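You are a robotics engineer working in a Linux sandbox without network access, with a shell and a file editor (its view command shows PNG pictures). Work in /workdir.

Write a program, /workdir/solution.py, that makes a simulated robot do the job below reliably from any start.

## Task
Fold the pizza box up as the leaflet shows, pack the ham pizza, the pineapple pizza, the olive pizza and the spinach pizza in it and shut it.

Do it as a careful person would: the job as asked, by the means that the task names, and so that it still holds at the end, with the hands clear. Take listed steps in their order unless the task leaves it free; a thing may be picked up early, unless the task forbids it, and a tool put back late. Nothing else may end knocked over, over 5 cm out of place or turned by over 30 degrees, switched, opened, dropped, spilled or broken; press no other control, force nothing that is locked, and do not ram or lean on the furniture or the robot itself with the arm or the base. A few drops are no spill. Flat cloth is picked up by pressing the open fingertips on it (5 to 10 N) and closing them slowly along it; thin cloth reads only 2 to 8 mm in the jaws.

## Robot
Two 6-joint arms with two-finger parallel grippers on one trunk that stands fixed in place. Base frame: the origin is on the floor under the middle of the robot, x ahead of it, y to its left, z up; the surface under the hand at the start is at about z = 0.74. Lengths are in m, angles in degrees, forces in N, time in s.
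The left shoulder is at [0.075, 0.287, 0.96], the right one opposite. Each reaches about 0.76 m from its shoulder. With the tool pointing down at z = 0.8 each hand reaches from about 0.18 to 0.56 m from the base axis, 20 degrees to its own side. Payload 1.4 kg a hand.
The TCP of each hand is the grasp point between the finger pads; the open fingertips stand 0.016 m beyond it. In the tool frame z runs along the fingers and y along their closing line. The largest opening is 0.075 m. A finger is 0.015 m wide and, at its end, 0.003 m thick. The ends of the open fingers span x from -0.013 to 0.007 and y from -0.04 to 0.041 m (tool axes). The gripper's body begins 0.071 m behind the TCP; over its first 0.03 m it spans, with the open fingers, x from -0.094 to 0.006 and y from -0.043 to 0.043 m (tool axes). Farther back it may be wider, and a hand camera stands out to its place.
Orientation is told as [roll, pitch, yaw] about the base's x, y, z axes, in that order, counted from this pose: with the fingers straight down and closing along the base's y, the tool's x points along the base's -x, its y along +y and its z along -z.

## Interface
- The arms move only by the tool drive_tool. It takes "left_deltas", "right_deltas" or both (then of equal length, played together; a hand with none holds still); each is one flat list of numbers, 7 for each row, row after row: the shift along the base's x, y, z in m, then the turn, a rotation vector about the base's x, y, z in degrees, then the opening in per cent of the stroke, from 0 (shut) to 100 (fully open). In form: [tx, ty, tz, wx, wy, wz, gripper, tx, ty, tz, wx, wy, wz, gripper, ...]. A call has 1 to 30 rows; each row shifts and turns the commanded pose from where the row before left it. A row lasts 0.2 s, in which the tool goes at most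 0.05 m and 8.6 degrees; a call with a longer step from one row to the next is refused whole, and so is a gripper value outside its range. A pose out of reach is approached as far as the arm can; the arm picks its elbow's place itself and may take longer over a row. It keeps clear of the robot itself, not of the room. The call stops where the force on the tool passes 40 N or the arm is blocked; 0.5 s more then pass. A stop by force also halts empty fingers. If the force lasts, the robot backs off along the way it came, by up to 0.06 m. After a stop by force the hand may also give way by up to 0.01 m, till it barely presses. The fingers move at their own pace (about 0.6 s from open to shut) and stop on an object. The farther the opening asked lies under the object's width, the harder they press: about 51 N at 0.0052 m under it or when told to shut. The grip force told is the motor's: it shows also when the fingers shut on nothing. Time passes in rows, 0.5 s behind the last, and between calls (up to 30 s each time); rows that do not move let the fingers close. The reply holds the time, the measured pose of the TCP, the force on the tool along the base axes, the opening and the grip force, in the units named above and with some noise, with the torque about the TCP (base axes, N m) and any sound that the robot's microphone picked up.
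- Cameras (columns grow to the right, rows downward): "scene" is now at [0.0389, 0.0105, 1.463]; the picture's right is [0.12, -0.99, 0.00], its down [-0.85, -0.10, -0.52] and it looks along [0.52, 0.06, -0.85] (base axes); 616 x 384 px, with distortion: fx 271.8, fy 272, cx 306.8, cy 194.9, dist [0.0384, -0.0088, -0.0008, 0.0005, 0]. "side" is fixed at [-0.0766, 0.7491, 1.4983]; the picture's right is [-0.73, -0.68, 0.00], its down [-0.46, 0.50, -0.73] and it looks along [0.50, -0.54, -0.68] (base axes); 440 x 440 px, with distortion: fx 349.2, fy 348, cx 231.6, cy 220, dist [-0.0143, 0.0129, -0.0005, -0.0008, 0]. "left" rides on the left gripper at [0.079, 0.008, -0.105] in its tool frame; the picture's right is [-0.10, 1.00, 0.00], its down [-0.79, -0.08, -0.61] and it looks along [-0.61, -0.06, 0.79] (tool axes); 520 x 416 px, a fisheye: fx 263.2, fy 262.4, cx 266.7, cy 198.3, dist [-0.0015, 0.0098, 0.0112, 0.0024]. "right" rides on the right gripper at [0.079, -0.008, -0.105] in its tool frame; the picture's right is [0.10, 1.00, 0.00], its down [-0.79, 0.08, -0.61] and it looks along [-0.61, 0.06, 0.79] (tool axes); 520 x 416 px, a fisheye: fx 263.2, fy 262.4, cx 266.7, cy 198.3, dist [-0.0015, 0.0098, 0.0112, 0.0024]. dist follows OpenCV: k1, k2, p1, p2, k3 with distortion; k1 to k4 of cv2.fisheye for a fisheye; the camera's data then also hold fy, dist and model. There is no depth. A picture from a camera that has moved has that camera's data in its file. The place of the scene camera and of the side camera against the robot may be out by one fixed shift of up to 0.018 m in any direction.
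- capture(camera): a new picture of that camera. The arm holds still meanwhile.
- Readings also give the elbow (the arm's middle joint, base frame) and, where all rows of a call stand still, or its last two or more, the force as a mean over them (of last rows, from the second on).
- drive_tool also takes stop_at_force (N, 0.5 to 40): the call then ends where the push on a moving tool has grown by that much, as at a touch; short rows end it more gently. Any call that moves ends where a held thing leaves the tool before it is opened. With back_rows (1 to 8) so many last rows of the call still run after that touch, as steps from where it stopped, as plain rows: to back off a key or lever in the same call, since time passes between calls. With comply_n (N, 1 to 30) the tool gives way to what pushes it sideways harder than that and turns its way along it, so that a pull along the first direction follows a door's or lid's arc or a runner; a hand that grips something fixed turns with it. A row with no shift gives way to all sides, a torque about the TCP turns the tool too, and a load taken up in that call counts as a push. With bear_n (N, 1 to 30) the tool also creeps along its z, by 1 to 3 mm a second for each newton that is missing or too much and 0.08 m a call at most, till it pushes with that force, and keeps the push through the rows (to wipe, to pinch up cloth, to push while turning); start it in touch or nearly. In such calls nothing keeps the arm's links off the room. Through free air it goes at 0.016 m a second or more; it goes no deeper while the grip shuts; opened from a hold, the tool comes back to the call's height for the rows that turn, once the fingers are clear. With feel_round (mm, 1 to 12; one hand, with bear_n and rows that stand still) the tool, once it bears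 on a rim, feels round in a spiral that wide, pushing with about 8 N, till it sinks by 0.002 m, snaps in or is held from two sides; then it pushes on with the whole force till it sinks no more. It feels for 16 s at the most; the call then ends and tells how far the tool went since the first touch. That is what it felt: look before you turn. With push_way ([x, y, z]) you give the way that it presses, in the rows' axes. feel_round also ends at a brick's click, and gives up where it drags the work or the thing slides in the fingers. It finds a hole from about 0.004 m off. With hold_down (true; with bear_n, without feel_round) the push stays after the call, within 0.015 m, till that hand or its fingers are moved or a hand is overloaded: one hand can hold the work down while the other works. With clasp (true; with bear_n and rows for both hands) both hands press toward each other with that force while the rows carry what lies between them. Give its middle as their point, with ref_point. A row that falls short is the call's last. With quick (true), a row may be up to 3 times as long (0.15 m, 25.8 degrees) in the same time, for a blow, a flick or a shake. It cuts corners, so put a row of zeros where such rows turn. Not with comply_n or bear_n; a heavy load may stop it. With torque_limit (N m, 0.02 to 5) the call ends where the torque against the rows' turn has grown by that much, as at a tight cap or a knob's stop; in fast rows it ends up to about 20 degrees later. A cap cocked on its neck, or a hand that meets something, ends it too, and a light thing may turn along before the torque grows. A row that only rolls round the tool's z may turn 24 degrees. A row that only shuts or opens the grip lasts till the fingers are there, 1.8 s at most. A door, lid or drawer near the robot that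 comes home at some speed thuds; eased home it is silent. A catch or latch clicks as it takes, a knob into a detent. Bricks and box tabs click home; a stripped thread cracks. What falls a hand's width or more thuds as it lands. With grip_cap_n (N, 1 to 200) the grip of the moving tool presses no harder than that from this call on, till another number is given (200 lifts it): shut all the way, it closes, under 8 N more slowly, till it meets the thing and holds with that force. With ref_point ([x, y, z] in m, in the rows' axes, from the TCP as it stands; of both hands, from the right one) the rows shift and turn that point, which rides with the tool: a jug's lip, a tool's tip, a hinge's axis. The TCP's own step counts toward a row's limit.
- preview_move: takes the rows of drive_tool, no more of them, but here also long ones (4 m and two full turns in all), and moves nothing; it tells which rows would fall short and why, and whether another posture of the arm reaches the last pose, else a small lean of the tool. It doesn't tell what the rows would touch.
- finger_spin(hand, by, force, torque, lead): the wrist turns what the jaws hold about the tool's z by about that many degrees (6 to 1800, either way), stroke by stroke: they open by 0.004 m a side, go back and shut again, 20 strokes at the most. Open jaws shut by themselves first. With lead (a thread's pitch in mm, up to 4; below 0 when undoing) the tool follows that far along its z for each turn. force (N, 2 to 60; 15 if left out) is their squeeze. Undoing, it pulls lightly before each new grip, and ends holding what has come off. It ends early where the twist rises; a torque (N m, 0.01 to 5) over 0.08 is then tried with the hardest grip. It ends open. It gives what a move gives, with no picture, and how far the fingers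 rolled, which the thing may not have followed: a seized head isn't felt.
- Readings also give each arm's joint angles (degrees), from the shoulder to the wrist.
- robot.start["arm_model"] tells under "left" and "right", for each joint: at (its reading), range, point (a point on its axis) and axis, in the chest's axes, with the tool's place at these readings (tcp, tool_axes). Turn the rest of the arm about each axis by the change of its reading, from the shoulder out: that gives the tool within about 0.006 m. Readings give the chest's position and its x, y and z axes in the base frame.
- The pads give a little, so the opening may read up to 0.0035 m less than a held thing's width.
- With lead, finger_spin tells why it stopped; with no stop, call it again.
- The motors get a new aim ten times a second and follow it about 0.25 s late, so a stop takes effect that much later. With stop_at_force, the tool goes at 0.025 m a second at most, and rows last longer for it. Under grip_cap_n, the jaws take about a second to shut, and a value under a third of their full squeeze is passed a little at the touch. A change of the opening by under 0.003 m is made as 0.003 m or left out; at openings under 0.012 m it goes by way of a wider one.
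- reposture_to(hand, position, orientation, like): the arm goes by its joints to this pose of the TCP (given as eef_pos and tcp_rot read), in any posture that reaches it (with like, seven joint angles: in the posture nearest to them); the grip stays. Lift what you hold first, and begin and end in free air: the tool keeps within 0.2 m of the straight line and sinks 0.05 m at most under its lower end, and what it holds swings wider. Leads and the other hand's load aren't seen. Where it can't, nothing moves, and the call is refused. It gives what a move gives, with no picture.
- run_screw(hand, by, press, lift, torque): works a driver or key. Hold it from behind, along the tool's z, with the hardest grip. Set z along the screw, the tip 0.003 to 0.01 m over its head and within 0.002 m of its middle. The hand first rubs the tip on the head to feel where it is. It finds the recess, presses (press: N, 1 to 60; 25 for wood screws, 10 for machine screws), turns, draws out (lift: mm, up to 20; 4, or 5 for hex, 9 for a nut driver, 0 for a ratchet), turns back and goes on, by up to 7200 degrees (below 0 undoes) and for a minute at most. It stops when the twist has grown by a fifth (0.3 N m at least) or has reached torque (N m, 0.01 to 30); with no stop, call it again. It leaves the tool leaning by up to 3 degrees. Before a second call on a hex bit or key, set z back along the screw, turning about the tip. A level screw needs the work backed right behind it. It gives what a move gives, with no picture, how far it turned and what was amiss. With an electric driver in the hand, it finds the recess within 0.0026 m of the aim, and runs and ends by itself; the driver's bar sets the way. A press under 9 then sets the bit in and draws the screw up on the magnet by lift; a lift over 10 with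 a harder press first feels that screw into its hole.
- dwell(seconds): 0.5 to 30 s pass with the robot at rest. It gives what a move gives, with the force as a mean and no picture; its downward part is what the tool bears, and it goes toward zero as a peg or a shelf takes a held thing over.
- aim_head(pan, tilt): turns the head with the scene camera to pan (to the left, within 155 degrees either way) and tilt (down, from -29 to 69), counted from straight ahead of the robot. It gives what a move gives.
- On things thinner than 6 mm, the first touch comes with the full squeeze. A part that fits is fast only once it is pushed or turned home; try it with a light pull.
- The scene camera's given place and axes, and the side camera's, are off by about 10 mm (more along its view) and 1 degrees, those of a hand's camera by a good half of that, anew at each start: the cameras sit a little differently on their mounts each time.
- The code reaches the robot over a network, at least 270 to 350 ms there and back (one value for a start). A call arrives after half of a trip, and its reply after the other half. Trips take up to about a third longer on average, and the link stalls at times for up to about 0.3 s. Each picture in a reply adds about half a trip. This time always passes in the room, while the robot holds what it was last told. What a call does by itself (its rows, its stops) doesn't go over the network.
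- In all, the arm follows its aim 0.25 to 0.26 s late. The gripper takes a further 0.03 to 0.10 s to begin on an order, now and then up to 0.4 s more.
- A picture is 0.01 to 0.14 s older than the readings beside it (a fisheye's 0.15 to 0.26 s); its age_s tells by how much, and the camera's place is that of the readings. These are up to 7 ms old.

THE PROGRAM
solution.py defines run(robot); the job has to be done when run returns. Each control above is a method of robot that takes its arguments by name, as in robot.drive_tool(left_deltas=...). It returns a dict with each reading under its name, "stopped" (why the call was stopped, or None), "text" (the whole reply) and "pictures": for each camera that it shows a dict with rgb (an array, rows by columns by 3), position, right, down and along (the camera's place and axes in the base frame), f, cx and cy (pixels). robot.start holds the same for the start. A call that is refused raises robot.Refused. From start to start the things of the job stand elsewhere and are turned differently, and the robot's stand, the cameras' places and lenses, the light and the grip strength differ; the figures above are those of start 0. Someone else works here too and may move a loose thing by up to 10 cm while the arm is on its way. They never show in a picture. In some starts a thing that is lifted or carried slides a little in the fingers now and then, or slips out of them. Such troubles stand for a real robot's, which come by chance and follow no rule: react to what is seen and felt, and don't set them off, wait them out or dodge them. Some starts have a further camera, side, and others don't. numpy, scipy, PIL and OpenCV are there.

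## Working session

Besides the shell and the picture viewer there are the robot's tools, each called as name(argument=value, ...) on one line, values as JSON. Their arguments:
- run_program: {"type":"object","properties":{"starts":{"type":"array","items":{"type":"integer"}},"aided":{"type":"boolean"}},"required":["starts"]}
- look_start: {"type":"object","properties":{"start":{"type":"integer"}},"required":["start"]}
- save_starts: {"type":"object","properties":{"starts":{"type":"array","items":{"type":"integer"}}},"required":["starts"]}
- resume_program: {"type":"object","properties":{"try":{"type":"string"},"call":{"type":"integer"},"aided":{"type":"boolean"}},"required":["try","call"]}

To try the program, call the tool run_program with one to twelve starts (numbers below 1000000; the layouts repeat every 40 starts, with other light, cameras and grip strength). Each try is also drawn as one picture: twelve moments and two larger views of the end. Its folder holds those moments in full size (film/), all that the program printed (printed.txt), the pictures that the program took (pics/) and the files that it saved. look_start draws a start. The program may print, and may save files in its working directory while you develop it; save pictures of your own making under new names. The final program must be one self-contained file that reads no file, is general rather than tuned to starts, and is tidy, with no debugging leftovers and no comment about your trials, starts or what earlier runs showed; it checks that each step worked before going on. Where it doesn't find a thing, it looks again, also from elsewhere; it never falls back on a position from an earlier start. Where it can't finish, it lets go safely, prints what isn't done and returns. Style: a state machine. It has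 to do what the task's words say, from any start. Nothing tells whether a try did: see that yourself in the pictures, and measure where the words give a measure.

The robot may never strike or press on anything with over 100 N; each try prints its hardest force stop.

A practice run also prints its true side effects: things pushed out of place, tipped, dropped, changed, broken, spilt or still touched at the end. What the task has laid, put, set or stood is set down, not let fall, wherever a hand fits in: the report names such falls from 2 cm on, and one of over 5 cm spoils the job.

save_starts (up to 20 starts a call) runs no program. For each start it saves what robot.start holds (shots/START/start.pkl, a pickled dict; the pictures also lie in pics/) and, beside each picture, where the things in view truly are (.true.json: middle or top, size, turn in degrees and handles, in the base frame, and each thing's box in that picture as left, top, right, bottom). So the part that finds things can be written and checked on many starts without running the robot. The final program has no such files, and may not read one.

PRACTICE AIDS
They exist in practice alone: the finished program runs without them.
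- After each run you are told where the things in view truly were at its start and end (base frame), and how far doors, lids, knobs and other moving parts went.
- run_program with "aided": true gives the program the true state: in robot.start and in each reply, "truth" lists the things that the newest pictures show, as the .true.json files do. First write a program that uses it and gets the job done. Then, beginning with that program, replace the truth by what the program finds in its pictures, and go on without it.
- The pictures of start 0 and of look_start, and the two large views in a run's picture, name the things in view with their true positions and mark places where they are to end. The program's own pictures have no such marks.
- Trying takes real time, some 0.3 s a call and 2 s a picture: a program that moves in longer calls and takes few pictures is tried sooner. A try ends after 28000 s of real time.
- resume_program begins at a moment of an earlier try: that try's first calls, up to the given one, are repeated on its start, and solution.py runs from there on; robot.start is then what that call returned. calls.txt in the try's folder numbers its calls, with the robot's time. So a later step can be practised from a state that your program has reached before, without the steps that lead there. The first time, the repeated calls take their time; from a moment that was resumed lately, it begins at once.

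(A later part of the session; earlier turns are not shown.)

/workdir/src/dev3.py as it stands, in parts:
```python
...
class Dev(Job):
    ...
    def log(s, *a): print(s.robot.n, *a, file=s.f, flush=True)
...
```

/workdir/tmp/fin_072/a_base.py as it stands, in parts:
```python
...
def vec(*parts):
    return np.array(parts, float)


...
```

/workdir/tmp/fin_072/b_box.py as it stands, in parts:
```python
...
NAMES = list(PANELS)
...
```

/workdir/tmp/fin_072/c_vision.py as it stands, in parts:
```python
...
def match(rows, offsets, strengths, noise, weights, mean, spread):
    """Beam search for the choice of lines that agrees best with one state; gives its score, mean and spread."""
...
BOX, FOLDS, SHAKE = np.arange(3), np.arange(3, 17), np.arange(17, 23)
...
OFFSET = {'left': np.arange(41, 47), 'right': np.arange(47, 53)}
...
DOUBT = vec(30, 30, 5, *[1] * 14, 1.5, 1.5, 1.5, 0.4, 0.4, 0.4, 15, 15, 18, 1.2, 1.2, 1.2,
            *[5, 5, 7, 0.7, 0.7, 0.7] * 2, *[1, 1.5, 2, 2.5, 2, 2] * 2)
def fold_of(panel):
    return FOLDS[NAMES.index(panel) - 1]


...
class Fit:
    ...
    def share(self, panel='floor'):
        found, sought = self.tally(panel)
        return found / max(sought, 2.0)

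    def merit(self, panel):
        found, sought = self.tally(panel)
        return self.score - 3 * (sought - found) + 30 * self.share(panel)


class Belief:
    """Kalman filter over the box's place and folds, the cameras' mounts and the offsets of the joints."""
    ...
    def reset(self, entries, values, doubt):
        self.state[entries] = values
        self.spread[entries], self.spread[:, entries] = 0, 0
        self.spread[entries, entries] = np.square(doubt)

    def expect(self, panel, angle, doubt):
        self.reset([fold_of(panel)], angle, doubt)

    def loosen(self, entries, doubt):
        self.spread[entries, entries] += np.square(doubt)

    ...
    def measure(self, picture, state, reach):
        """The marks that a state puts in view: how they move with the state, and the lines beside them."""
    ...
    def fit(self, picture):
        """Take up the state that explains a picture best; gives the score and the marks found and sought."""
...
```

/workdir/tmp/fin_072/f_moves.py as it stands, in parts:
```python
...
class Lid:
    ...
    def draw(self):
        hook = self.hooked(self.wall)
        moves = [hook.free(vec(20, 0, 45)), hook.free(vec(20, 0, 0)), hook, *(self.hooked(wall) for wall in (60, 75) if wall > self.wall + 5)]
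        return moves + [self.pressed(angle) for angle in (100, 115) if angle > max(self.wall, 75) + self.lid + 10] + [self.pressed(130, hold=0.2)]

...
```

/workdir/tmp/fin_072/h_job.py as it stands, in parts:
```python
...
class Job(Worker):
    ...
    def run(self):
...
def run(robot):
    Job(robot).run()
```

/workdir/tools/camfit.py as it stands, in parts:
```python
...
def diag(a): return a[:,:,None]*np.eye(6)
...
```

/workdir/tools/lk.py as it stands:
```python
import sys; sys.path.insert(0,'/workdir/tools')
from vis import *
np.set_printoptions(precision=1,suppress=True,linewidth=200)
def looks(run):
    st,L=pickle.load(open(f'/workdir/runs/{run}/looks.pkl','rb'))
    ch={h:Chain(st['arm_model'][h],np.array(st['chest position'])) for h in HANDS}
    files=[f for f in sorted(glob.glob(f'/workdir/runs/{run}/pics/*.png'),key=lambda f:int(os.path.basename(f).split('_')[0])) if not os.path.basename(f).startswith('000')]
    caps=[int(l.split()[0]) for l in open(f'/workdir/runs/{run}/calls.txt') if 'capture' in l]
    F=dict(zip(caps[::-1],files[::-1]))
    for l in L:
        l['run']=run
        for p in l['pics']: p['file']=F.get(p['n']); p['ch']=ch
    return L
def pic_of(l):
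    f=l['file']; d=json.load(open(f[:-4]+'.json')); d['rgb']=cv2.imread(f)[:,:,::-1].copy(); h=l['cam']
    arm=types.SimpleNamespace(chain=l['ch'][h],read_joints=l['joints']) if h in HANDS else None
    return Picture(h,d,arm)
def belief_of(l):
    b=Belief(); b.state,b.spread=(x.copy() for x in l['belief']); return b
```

```bash
cd /workdir && cat > tools/t22.py <<'E'
from lk import *
def work(run):
    out=[]
    for l in looks(run):
        tr=l['truth']
        if l['panel']!='front wall' or tr[fold_of('front wall')]>45: continue
        pics=[pic_of(p) for p in l['pics']]; row=[]
        for sh,ld in ((1,5),(1,2),(1.7,2)):
            b=belief_of(l); DOUBT[SHAKE]=vec(1.5,1.5,1.5,.4,.4,.4)*sh; b.reset(SHAKE,0,DOUBT[SHAKE])
            for n in ('wall top','inner wall'): b.expect(n,tr[fold_of(n)]+(2 if n=='inner wall' else 0),ld)
            b.state[:3]=tr[:3]+(-3,-2,0); b.loosen(BOX,(4,4,1.3))
            fits=[]
            for a in range(2,45,10):
                t=deepcopy(b); t.expect('front wall',a,5); s,f,g=map(sum,zip(*map(t.fit,pics))); fits.append(Fit(s,t.state,t.spread,f,g))
            f=max(fits,key=lambda f:f.merit('front wall')); k=fold_of('front wall')
            row.append('%3d v%+3d %.2f'%(f.state[k]-tr[k],f.state[1]-tr[1],f.share()))
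        out.append('%s %d fw %d | '%(run[9:],l['n'],tr[k])+' | '.join(row))
        if len(out)>2: break
    return out
if __name__=='__main__':
    from multiprocessing import Pool
    for o in Pool(2).map(work,sys.argv[1:]): print('\n'.join(o))
E
time python3 tools/t22.py $(ls runs | grep 072_)
```

```text
0 478 fw 0 |  12 v +6 0.82 |  43 v +7 0.83 |  14 v +5 0.83
0 491 fw 0 |  -2 v +6 0.86 |  -1 v +5 0.86 |  -1 v +4 0.85
0 498 fw 0 |   0 v +6 0.84 |   0 v +6 0.86 |   0 v +5 0.83
13 375 fw 0 |   1 v +9 0.92 |   1 v+10 0.90 |   1 v +9 0.89
13 388 fw 0 |   2 v+12 0.86 |   1 v+11 0.88 |   2 v+11 0.88
13 401 fw 0 |  14 v+10 0.90 |  13 v+11 0.89 |  14 v +9 0.89
18 496 fw 0 |  12 v -6 0.93 |  -2 v -7 0.92 |  -2 v -6 0.92
18 509 fw 11 |  -3 v -6 0.91 |  -1 v -6 0.90 |  -3 v -6 0.90
18 522 fw 30 |   3 v -6 0.84 |   2 v -6 0.87 |   1 v -5 0.87
2 491 fw 0 |  39 v -1 0.50 |  45 v -2 0.52 |  48 v -2 0.54
2 504 fw 0 |  32 v -2 0.54 |  36 v -2 0.54 |  35 v -2 0.55
2 510 fw 0 |  49 v+20 0.85 |  50 v+21 0.83 |  49 v+21 0.84
21 557 fw 0 |  18 v -2 0.88 |  17 v +0 0.88 |  18 v -2 0.87
21 570 fw 0 |  -1 v -1 0.89 |  -1 v -1 0.89 |  -1 v -1 0.88
21 583 fw 9 |   0 v -1 0.87 |   4 v -1 0.89 |   2 v -2 0.91
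26 438 fw 0 |  27 v +5 0.89 |  11 v +5 0.87 |  10 v +5 0.89
26 451 fw 0 |   2 v +8 0.88 |   3 v +8 0.87 |   2 v +7 0.87
26 464 fw 0 |  11 v +7 0.87 |   3 v +7 0.89 |   3 v +6 0.89
30 577 fw 0 |  -1 v +3 0.91 |  -1 v +3 0.90 |  -1 v +3 0.91
30 590 fw 0 |  16 v +4 0.91 |  -1 v +4 0.93 |  -2 v +3 0.91
30 603 fw 0 |  -2 v +4 0.91 |  -1 v +4 0.92 |  14 v +4 0.90
33 541 fw 0 |  17 v -5 0.80 |   0 v -6 0.86 |   0 v -6 0.87
33 554 fw 8 |   2 v -6 0.87 |   2 v -6 0.88 |   3 v -4 0.86
33 567 fw 28 |  10 v -5 0.89 |   7 v -6 0.89 |   7 v -5 0.90
37 504 fw 0 |  16 v -4 0.81 |  16 v -4 0.88 |  13 v -5 0.86
37 510 fw 0 |  17 v -2 0.89 |  16 v -2 0.90 |  18 v -4 0.90
37 523 fw 0 |  -1 v -4 0.87 |  -1 v -4 0.88 |  -1 v -4 0.87
5 491 fw 0 |  16 v +5 0.88 |  12 v +5 0.87 |  11 v +5 0.88
5 504 fw 14 |  11 v +7 0.87 |  10 v +6 0.91 |  10 v +5 0.89
5 516 fw 26 |   8 v +7 0.87 |   5 v +8 0.87 |   5 v +6 0.88
7 484 fw 0 |  15 v -1 0.87 |  11 v -1 0.85 |  11 v -1 0.87
7 497 fw 0 |  -3 v +1 0.86 |  -2 v +1 0.88 |  -2 v +0 0.88
7 515 fw 0 |  18 v +1 0.85 |  18 v +2 0.86 |  18 v +1 0.88
9 580 fw 0 |   2 v +5 0.87 |   2 v +5 0.86 |   2 v +4 0.86
9 593 fw 7 |   4 v +5 0.85 |   4 v +6 0.85 |   4 v +3 0.86
9 606 fw 22 |  13 v +6 0.89 |   2 v +6 0.89 |  10 v +5 0.88
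real	1m36.851s
user	3m7.511s
sys	0m0.519s
```

```bash
cd /workdir && cat > tools/t23.py <<'E'
from lk import *
r,n=sys.argv[1].split(':'); l=[l for l in looks(r) if l['n']==int(n)][0]; pics=[pic_of(p) for p in l['pics']]; tr=l['truth']; ims=[]
for a in map(int,sys.argv[2:]):
    b=belief_of(l); b.reset(FOLDS,tr[3:],1.5); b.state[:3]=tr[:3]; b.loosen(BOX,(4,4,1.3)); b.expect('front wall',a,2)
    row=[]
    for p in pics:
        s,f,g=b.fit(p); print(a,round(s),b.state[:3]-tr[:3],b['front wall'].round(1),f[7:10].round(1),g[7:10].round(1)); row.append(draw(b,p,b.state,2.6)[:560,200:1100])
    ims.append(np.hstack(row))
cv2.imwrite('tmp/m.png',np.vstack(ims))
E
python3 tools/t23.py 072_start7:484 0 14
```

```text
0 16 [ 1.7  2.1 -0.6] 6.5 [ 1.1  6.  10.5] [ 7.3  7.  14.1]
0 49 [ 2.2  1.4 -0.3] 5.9 [ 8.1  6.  10.8] [ 8.5  7.  13.3]
14 43 [ 2.5  0.3 -0.4] 14.0 [ 4.5  6.  11.8] [ 7.3  7.  13.3]
14 48 [ 2.7 -0.3 -0.2] 13.8 [ 6.6  5.4 10.4] [ 9.   7.  14.1]
```

View /workdir/tmp/m.png

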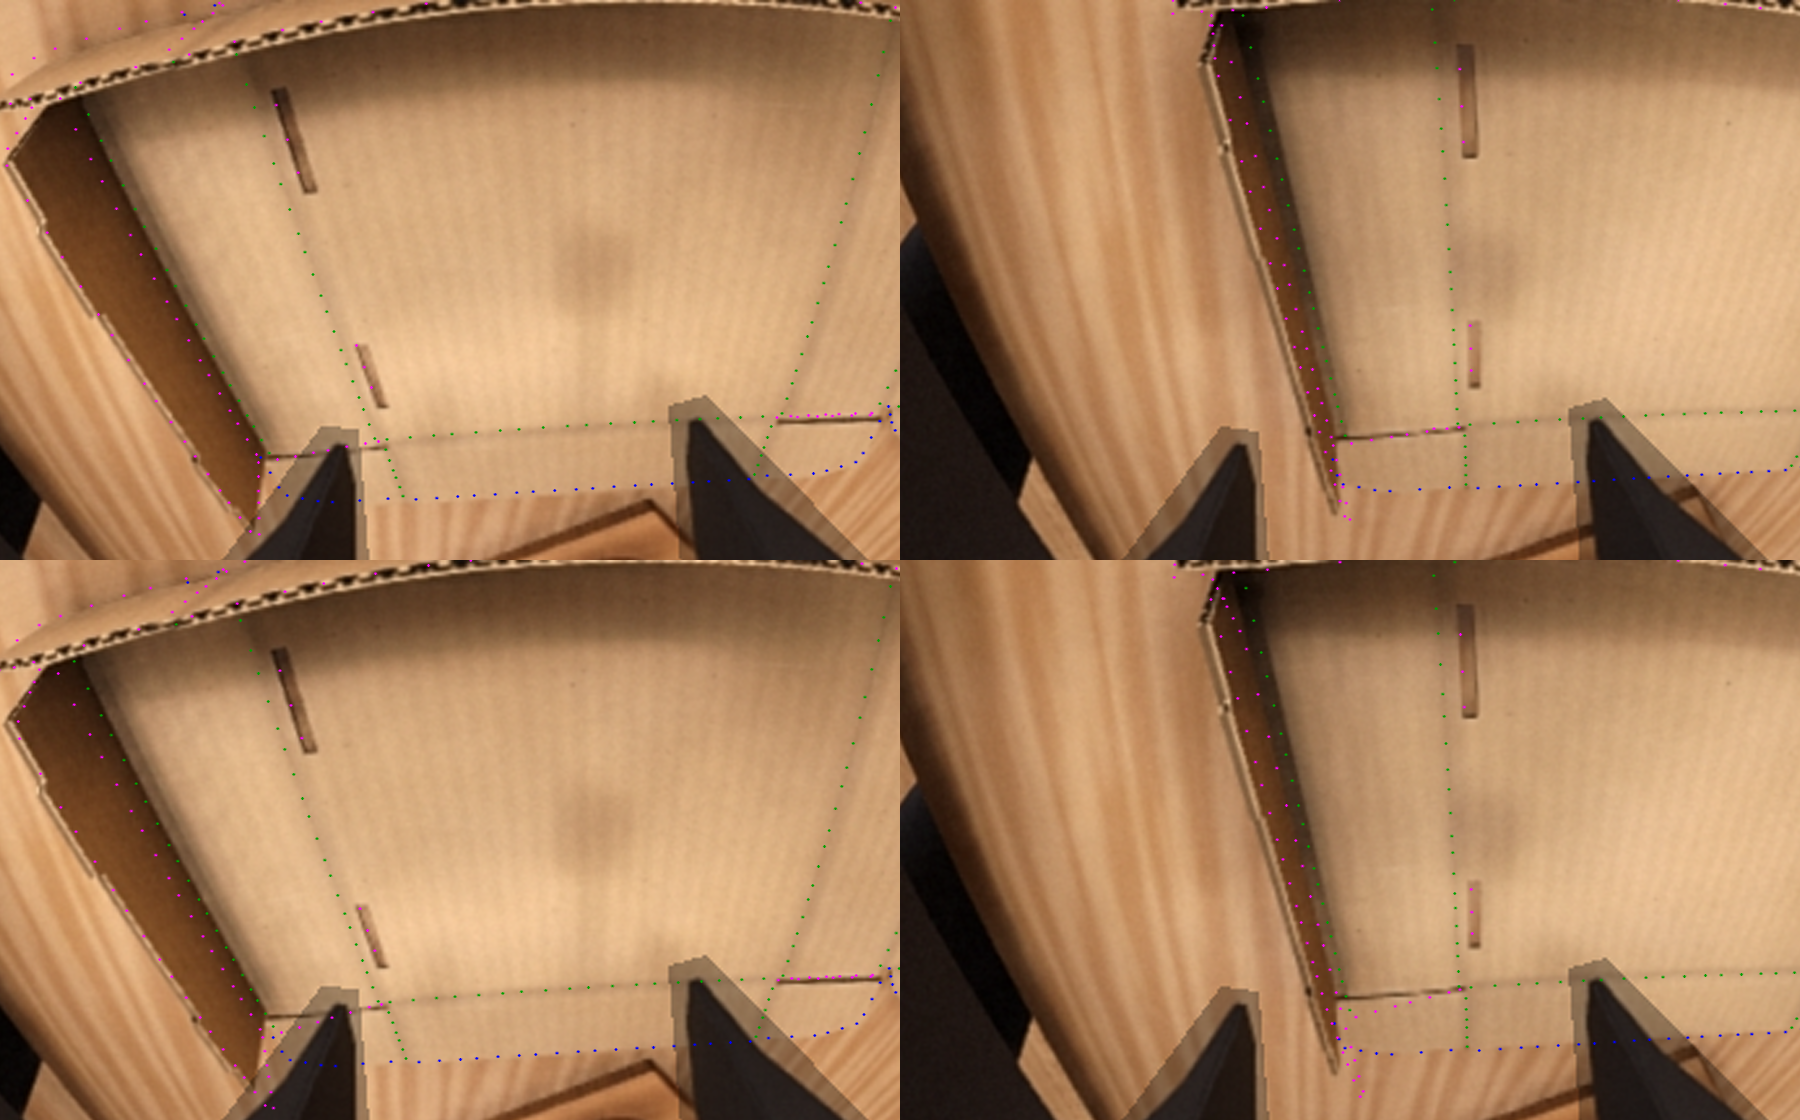

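```bash
cd /workdir && cat > tools/t24.py <<'E'
from lk import *
ims=[]
for a in sys.argv[1:]:
    r,n=a.split(':'); l=[l for l in looks(r) if l['n']==int(n)][0]; pics=[pic_of(p) for p in l['pics']]; tr=l['truth']; print(tr)
    b=belief_of(l); b.reset(FOLDS,tr[3:],.01); b.state[:3]=tr[:3]; b.loosen(BOX,(4,4,1.3)); row=[]
    for p in pics:
        keep={}; orig=Belief.reset
        def hook(e,v,d):
            if e is SHAKE: keep['s']=b.state.copy()
            orig(b,e,v,d)
        b.reset=hook; s,f,g=b.fit(p); print(round(s),b.state[:3]-tr[:3],keep['s'][SHAKE],f[7:10].round(1),g[7:10].round(1)); row.append(draw(b,p,keep['s'],4)[:880,280:1080])
    ims.append(np.hstack(row))
cv2.imwrite('tmp/m.png',np.vstack(ims))
E
python3 tools/t24.py 072_start5:491 072_start37:504
```

```text
[423.  115.   10.   86.5  86.1  78.9  81.2  93.7  93.3   0.1   1.4  88.3  -0.    0.    0.2   0.1   0. ]
5 [-1.6 11.4  0.3] [ 0.2 -1.4 -6.1  0.  -0.3 -0.1] [3.2 7.  9.8] [ 8.8  7.  16. ]
22 [0.1 9.3 0.8] [-2.3  2.5 -1.4  0.1 -0.2 -0.2] [ 5.   6.3 14.9] [ 6.5  7.  15.9]
[438.   87.   10.   86.2  85.8  81.5  82.9  95.9  92.    0.    4.2  92.8  -0.1  -0.1   0.1   0.1   0. ]
8 [-1.9  1.5 -1.1] [ 0.3 -0.2 -5.   0.2 -0.3  0.1] [2.  7.  6.8] [ 7.8  7.  15.8]
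21 [-0.7 -1.4 -0.7] [-1.5  3.  -0.2  0.4  0.1  0.1] [ 4.   1.  15.5] [ 5.5  7.  15.5]
```

View /workdir/tmp/m.png

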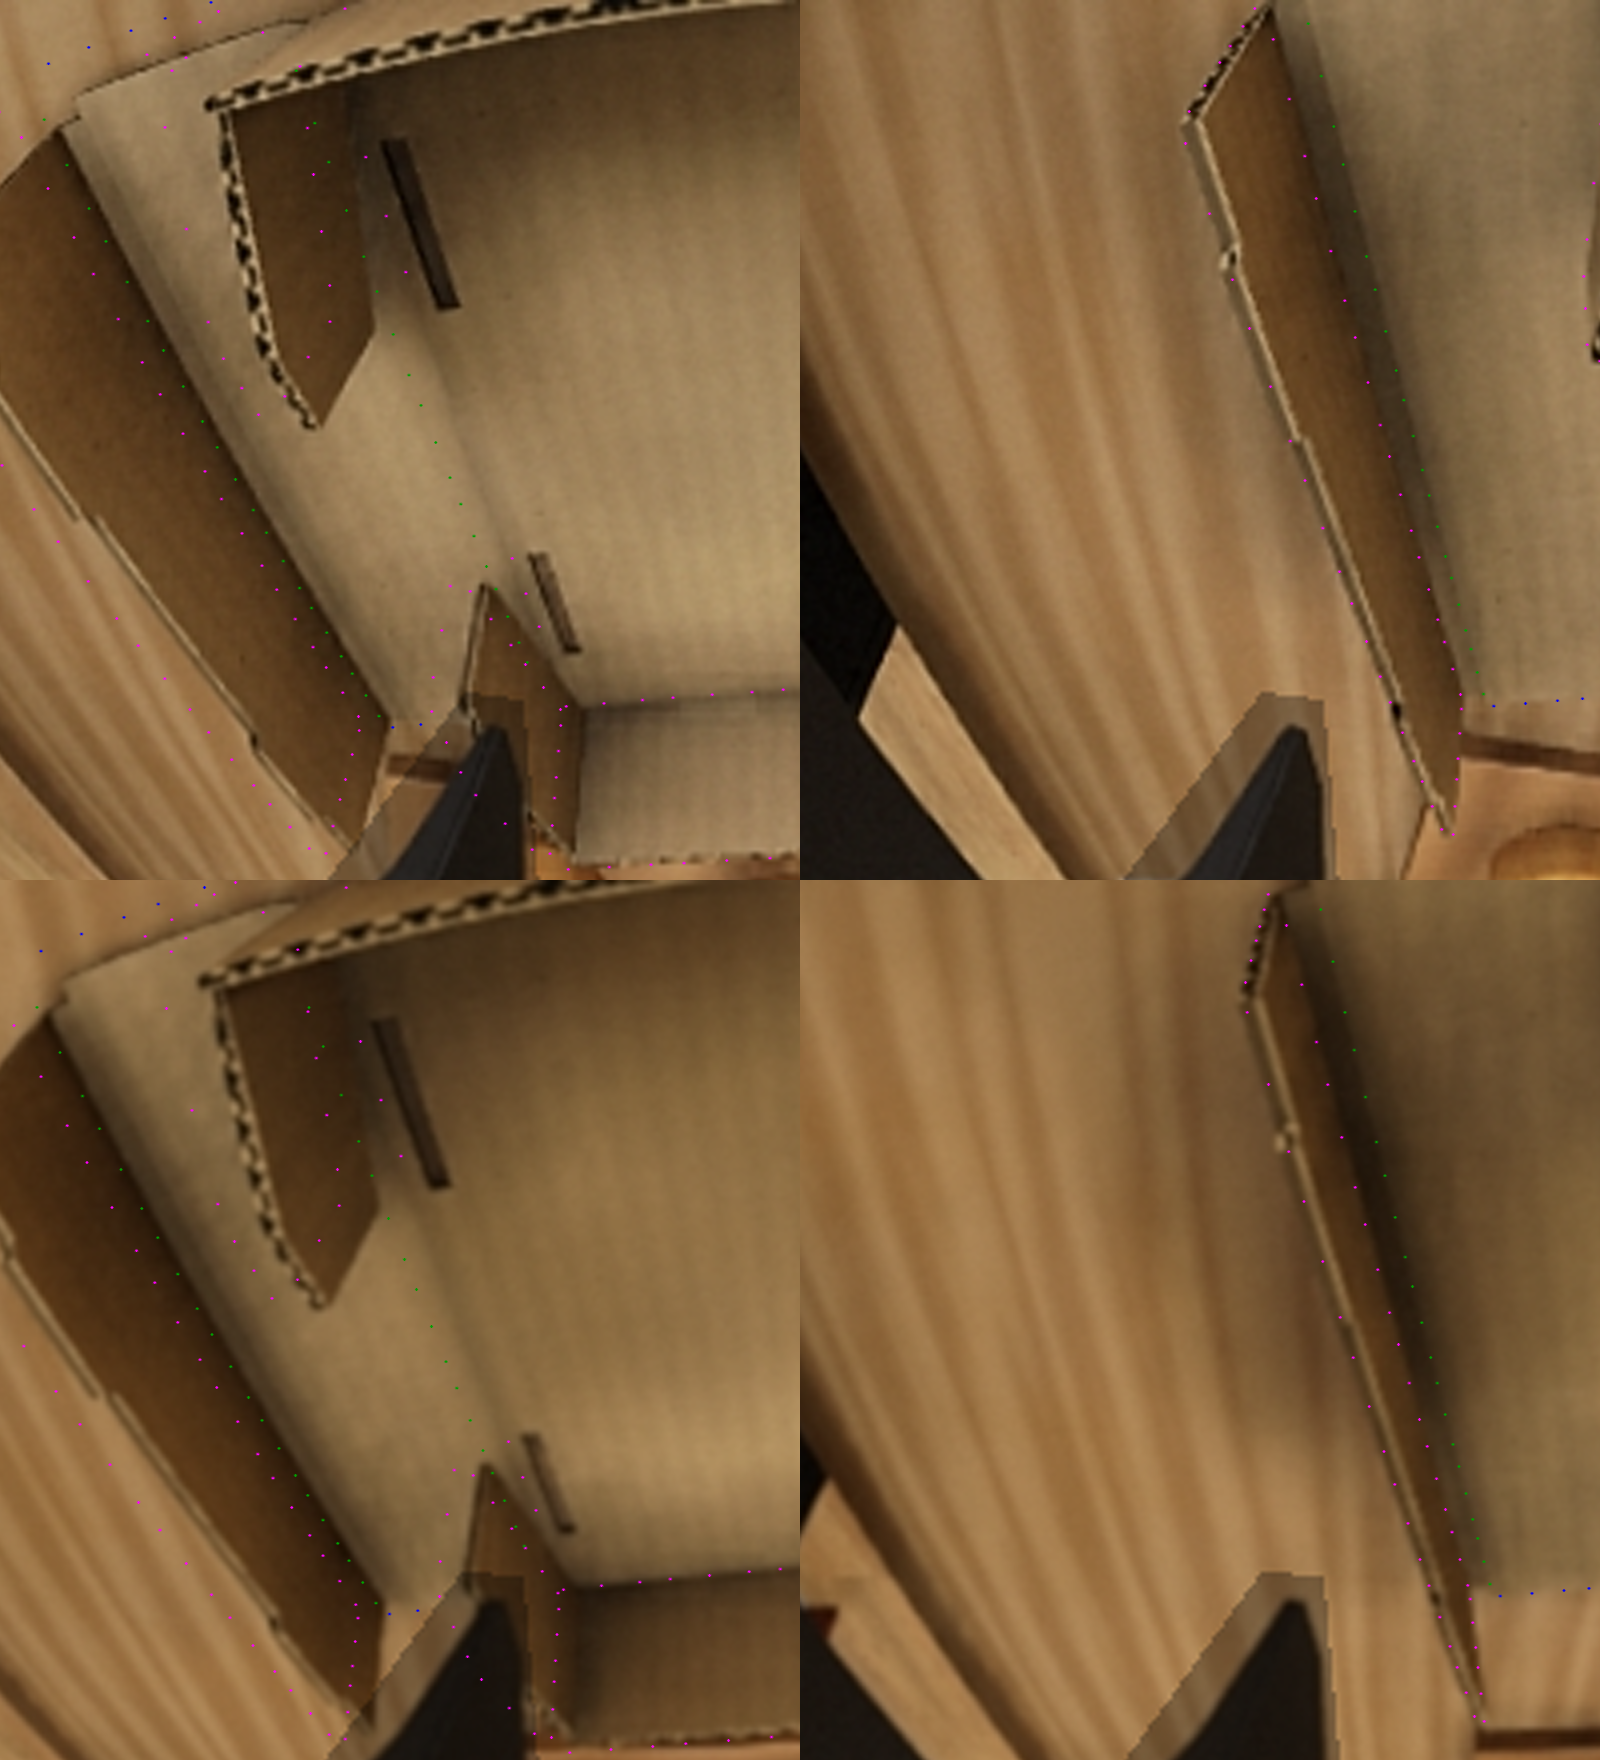

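```bash
cd /workdir && cat > tools/t25.py <<'E'
from lk import *
ims=[]; rng=np.random.default_rng(0)
for a in sys.argv[1:]:
    r,n=a.split(':'); l=[l for l in looks(r) if l['n']==int(n)][0]; p=pic_of(l['pics'][0]); tr=l['truth']; res=[]
    print('belief err',l['belief'][0][:3]-tr[:3], l['belief'][0][OFFSET['left']], np.sqrt(np.diag(l['belief'][1]))[OFFSET['left']])
    for k in range(14):
        b=belief_of(l); b.reset(FOLDS,tr[3:],.5); b.reset(BOX,tr[:3],.1); b.reset(SHAKE,rng.normal(size=6)*(5,5,5,1,1,1)*(k>0),(5,5,5,1.5,1.5,1.5))
        keep={}; orig=Belief.reset
        def hook(e,v,d):
            if e is SHAKE: keep['s']=b.state.copy()
            orig(b,e,v,d)
        b.reset=hook; s,f,g=b.fit(p); res.append((s,f.sum()/g.sum(),keep['s'],b))
    res.sort(key=lambda x:-x[0])
    for x in res[:5]: print(round(x[0]),round(x[1],2),x[2][SHAKE])
    ims.append(draw(res[0][3],p,res[0][2],3)[:700,100:1000])
cv2.imwrite('tmp/m.png',np.hstack(ims))
E
python3 tools/t25.py 072_start5:491 072_start37:504
```

```text
belief err [4.7 6.4 0.9] [-2.2 -0.5  0.9 -0.4 -2.   0.5] [0.2 0.2 0.3 0.2 0.1 0.4]
14 0.78 [  2.2 -11.1  -6.6  -0.2  -0.3  -0.2]
12 0.79 [  2.4 -12.7  -6.6  -0.1  -0.1  -0.2]
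10 0.75 [  2.6 -12.1  -6.5   0.   -0.1  -0.2]
8 0.76 [  1.5 -11.6  -6.3   0.2  -0.3  -0.3]
8 0.75 [  2.4 -11.   -6.7  -0.1  -0.3  -0.1]
belief err [ 1.9 -5.2 -0.6] [ 0.8  0.  -0.2 -0.8  0.9  0.5] [0.3 0.2 0.3 0.2 0.1 0.4]
17 0.8 [-2.8  5.4  0.1 -0.4 -0.   0.9]
13 0.71 [ 1.3 -2.4 -5.4  0.1 -0.5  1.4]
11 0.71 [ 1.3 -3.2 -5.6  0.2 -0.4  1.3]
10 0.76 [-0.3  3.  -5.2 -0.2 -0.9  0.6]
10 0.69 [ 2.6 -2.  -5.6 -0.  -0.2  1.1]
```

View /workdir/tmp/m.png

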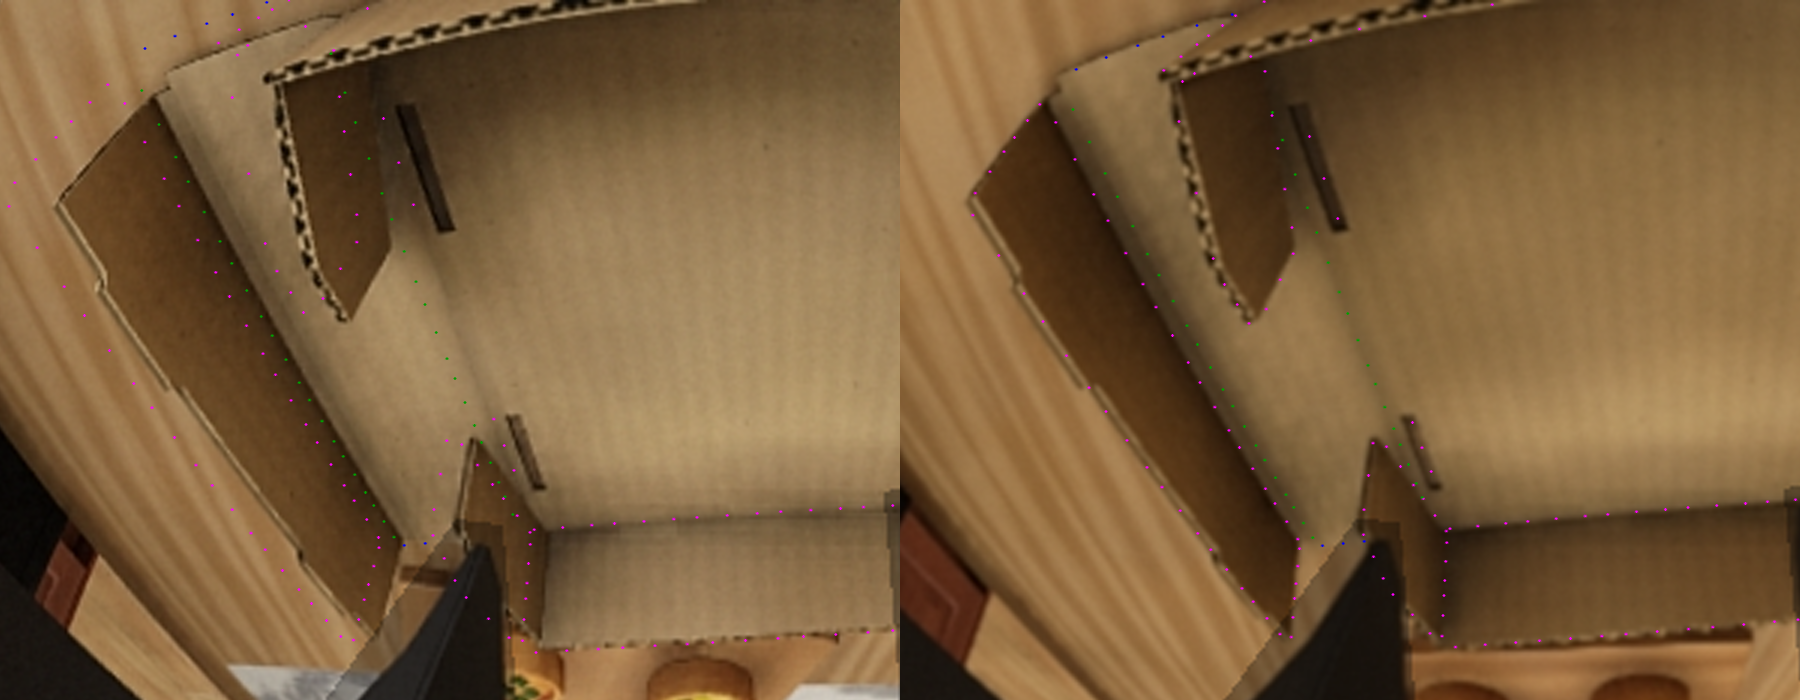

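```bash
cd /workdir && sed -i 's/3)\[:700,100:1000\])/3)[:760])/; s/np.hstack(ims)/np.vstack(ims)/' tools/t25.py && python3 tools/t25.py 072_start5:491 072_start37:504 >/dev/null
```

```text
(no output)
```

View /workdir/tmp/m.png

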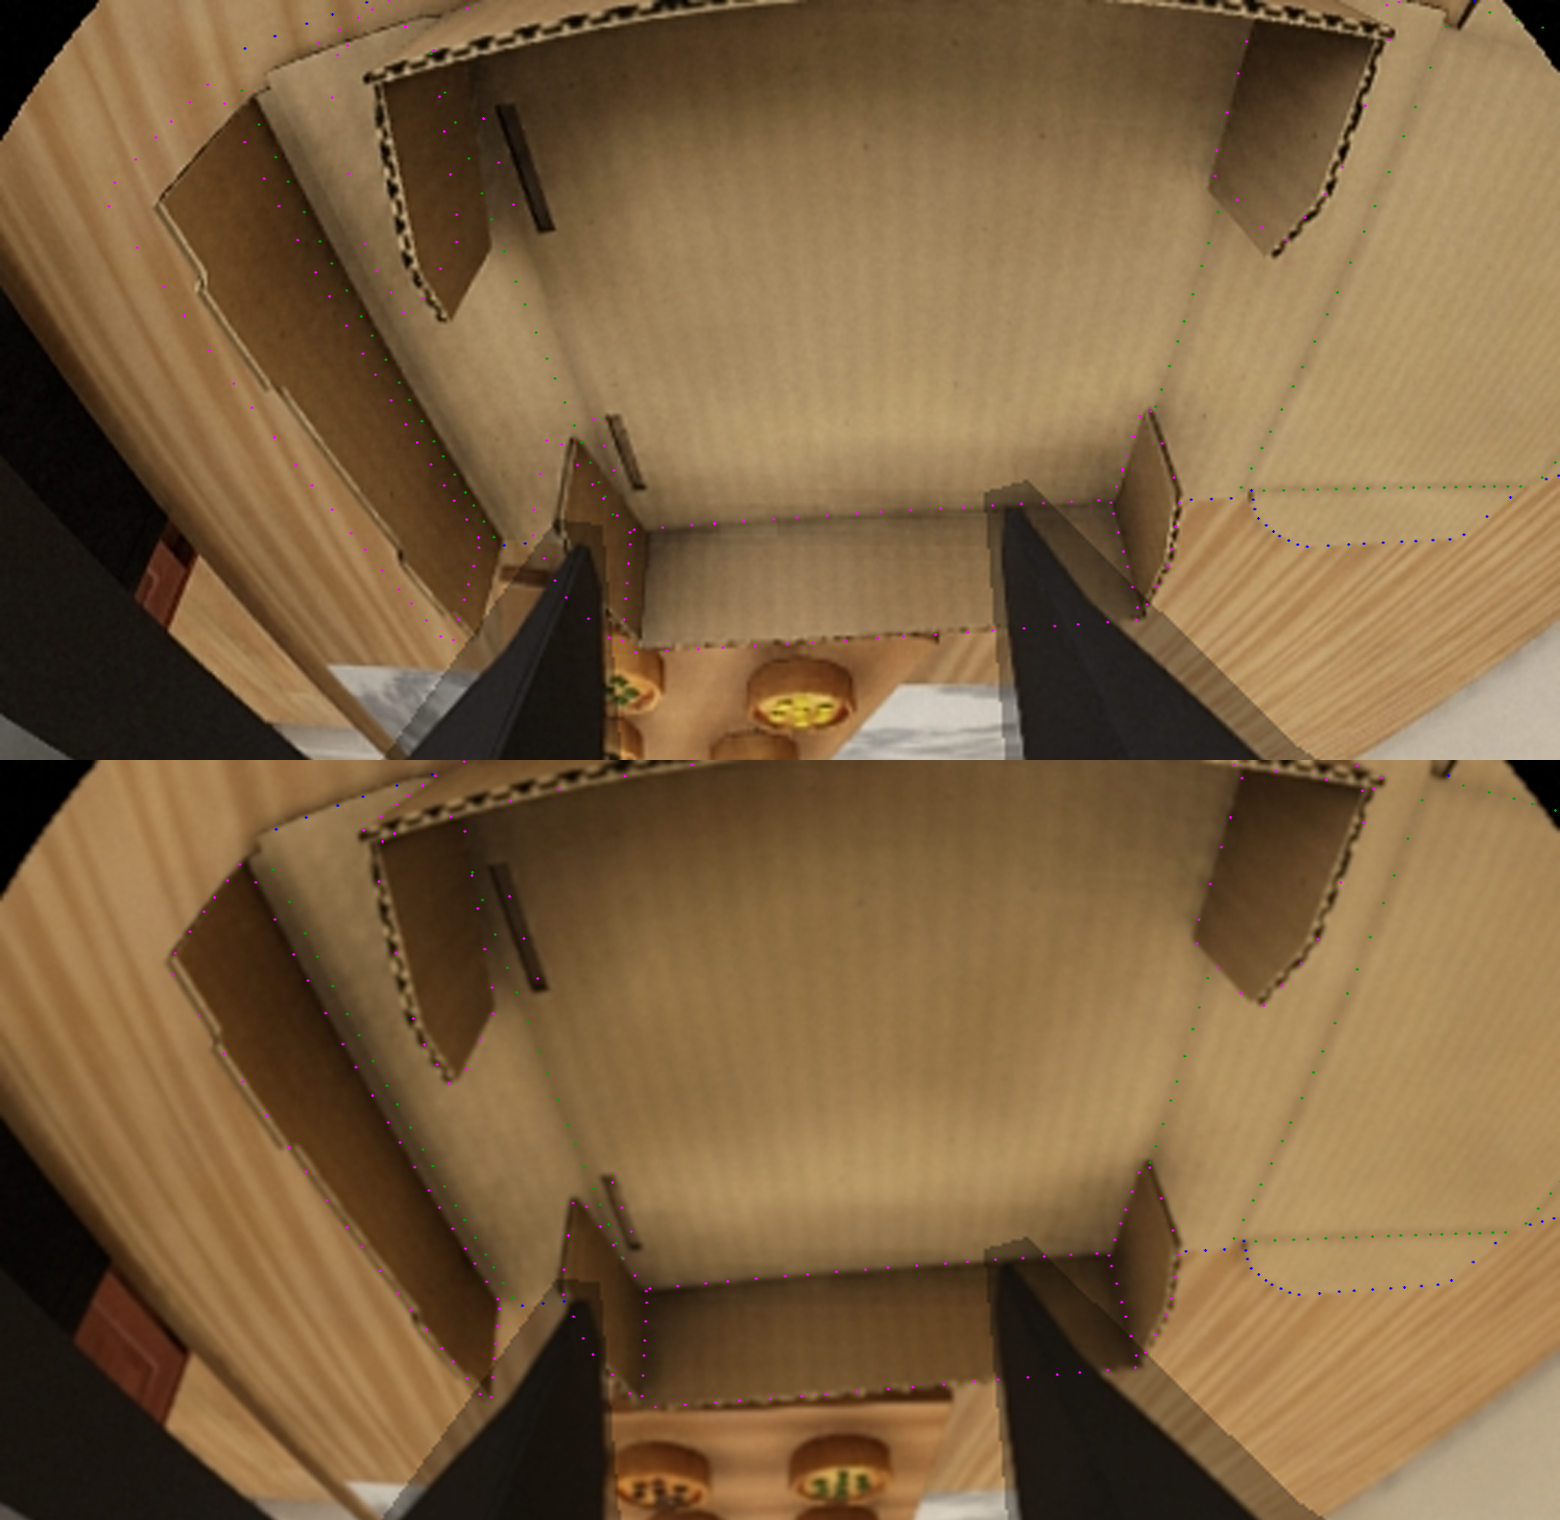

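```bash
cd /workdir && cat > tools/t26.py <<'E'
from lk import *
r,n=sys.argv[1].split(':'); l=[l for l in looks(r) if l['n']==int(n)][0]; p=pic_of(l['pics'][0]); tr=l['truth']
for sh in ([-2.8,5.4,.1,-.4,0,.9],[1.3,-2.4,-5.4,.1,-.5,1.4]):
    b=belief_of(l); b.reset(FOLDS,tr[3:],.5); b.reset(BOX,tr[:3],.1); b.reset(SHAKE,sh,(5,5,5,1.5,1.5,1.5))
    panel,rows,off,st,noise,w,cl=b.measure(p,b.state,8); odds=st/(cl[:,None]+.02)
    g=np.log(np.maximum((odds*np.exp(-.5*(off/noise[:,None])**2)/np.sqrt(2*np.pi)/noise[:,None]).max(1),.4))
    k=np.abs(off/noise[:,None]).argmin(1); o=off[np.arange(len(k)),k]; s=st[np.arange(len(k)),k]
    print('total',(g*w).sum().round(1), match(rows,off,odds,noise,w,np.zeros(len(b.state)),b.spread)[0].round(1))
    for i in set(panel): m=panel==i; print('%-16s n%2d w%4.1f gain %5.1f noise %.1f clut %.2f'%(NAMES[i],m.sum(),w[m].sum(),(g*w)[m].sum(),noise[m].mean(),cl[m].mean()),o[m][:14].round(0).astype(int),(s[m][:14]*10).astype(int))
E
python3 tools/t26.py 072_start37:504
```

```text
total 29.9 20.4
floor            n 2 w 2.0 gain   0.4 noise 1.1 clut 0.18 [1 0] [9 9]
left side        n 3 w 3.0 gain  -1.5 noise 1.7 clut 0.14 [ 2  3 -2] [9 9 9]
right side       n 9 w 9.0 gain  -1.0 noise 0.9 clut 0.14 [ 0  0  0  0 -9 -2  3  2 -2] [9 9 9 9 0 3 9 9 5]
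left front ear   n 7 w 6.9 gain  -2.0 noise 1.4 clut 0.18 [-2 -2  0 -1 -1  1  2] [9 7 5 8 9 9 9]
right front ear  n 6 w 4.9 gain   0.5 noise 0.9 clut 0.18 [-1 -1 -1 -1  1 -1] [8 8 9 9 9 0]
left back ear    n 6 w 5.7 gain   2.1 noise 1.4 clut 0.13 [-3  0  0 -1 -1 -1] [9 9 9 9 9 9]
right back ear   n 7 w 6.7 gain   0.9 noise 0.9 clut 0.12 [-5  1  0  1  1  0  5] [8 8 9 9 9 9 2]
front wall       n 8 w 6.5 gain   2.3 noise 1.1 clut 0.09 [-3  4 -1  0 -1 -3  0  1] [9 9 8 9 7 7 8 8]
wall top         n 7 w 7.0 gain  -6.4 noise 1.0 clut 0.04 [-8 -8 -8 -8 -1 -9 -9] [0 0 9 9 0 0 0]
inner wall       n15 w14.7 gain   5.6 noise 1.1 clut 0.16 [-1 -1 -1  0  0  0  0  1  1 -1  2  1  0  0] [9 9 9 9 9 9 9 9 8 9 9 8 9 9]
back wall        n 4 w 3.9 gain   3.4 noise 1.0 clut 0.05 [0 1 3 0] [9 9 7 8]
lid              n 6 w 6.0 gain   8.1 noise 1.0 clut 0.06 [0 1 1 1 1 1] [8 9 9 9 9 9]
left wing        n 2 w 1.8 gain   0.2 noise 1.2 clut 0.03 [-3  1] [0 8]
right wing       n13 w10.7 gain  17.0 noise 0.8 clut 0.06 [0 0 0 0 0 0 0 0 0 1 0 1 0] [8 8 8 9 9 9 8 7 7 8 6 7 6]
flap             n 2 w 1.7 gain   0.2 noise 0.8 clut 0.02 [-7  0] [0 6]
total 23.2 6.5
floor            n 2 w 2.0 gain  -1.5 noise 1.1 clut 0.23 [-1  3] [6 9]
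left side        n 1 w 0.5 gain   0.5 noise 1.8 clut 0.06 [0] [8]
right side       n 9 w 9.0 gain   4.3 noise 0.9 clut 0.16 [ 0  0  0  0 -9  0 -1  0  0] [9 9 9 9 0 9 9 9 9]
left front ear   n 7 w 6.6 gain  -3.6 noise 1.5 clut 0.13 [ 1 -2  0 -2 -2 -2 -1] [8 7 7 2 5 3 0]
right front ear  n 5 w 4.0 gain   0.4 noise 1.0 clut 0.12 [ 0  0 -1  0  2] [6 7 5 7 0]
left back ear    n 5 w 5.0 gain   0.9 noise 1.4 clut 0.13 [ 0  0 -2  0 -1] [9 9 1 9 9]
right back ear   n 7 w 6.5 gain   2.4 noise 1.0 clut 0.10 [-5  0 -1 -1  1  0  5] [0 8 9 9 9 9 2]
front wall       n 9 w 8.3 gain  -5.6 noise 1.1 clut 0.04 [    3    -1     7     7    -3     4   -13     4 -2816] [9 9 9 9 8 9 0 0 0]
wall top         n 7 w 7.0 gain  10.2 noise 1.1 clut 0.06 [0 0 0 0 0 0 0] [9 9 9 9 9 9 9]
inner wall       n16 w16.0 gain -10.1 noise 1.1 clut 0.12 [-3  3  1 -5 -5  1  2  0  1  2  1  0  1  3] [5 7 7 4 4 6 0 0 2 3 4 4 6 2]
back wall        n 4 w 4.0 gain   3.4 noise 1.0 clut 0.06 [-1  0  2  0] [9 9 9 8]
lid              n 6 w 6.0 gain   6.2 noise 1.0 clut 0.06 [ 0  0  0  1  1 -3] [8 9 9 9 9 9]
left wing        n 1 w 1.0 gain  -0.9 noise 1.2 clut 0.00 [-3] [0]
right wing       n13 w10.8 gain  18.1 noise 0.8 clut 0.05 [0 0 0 0 0 0 0 0 0 0 0 1 0] [8 8 8 9 9 9 8 7 7 8 6 7 6]
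flap             n 2 w 1.7 gain  -1.5 noise 0.8 clut 0.00 [-6 -7] [0 0]
```

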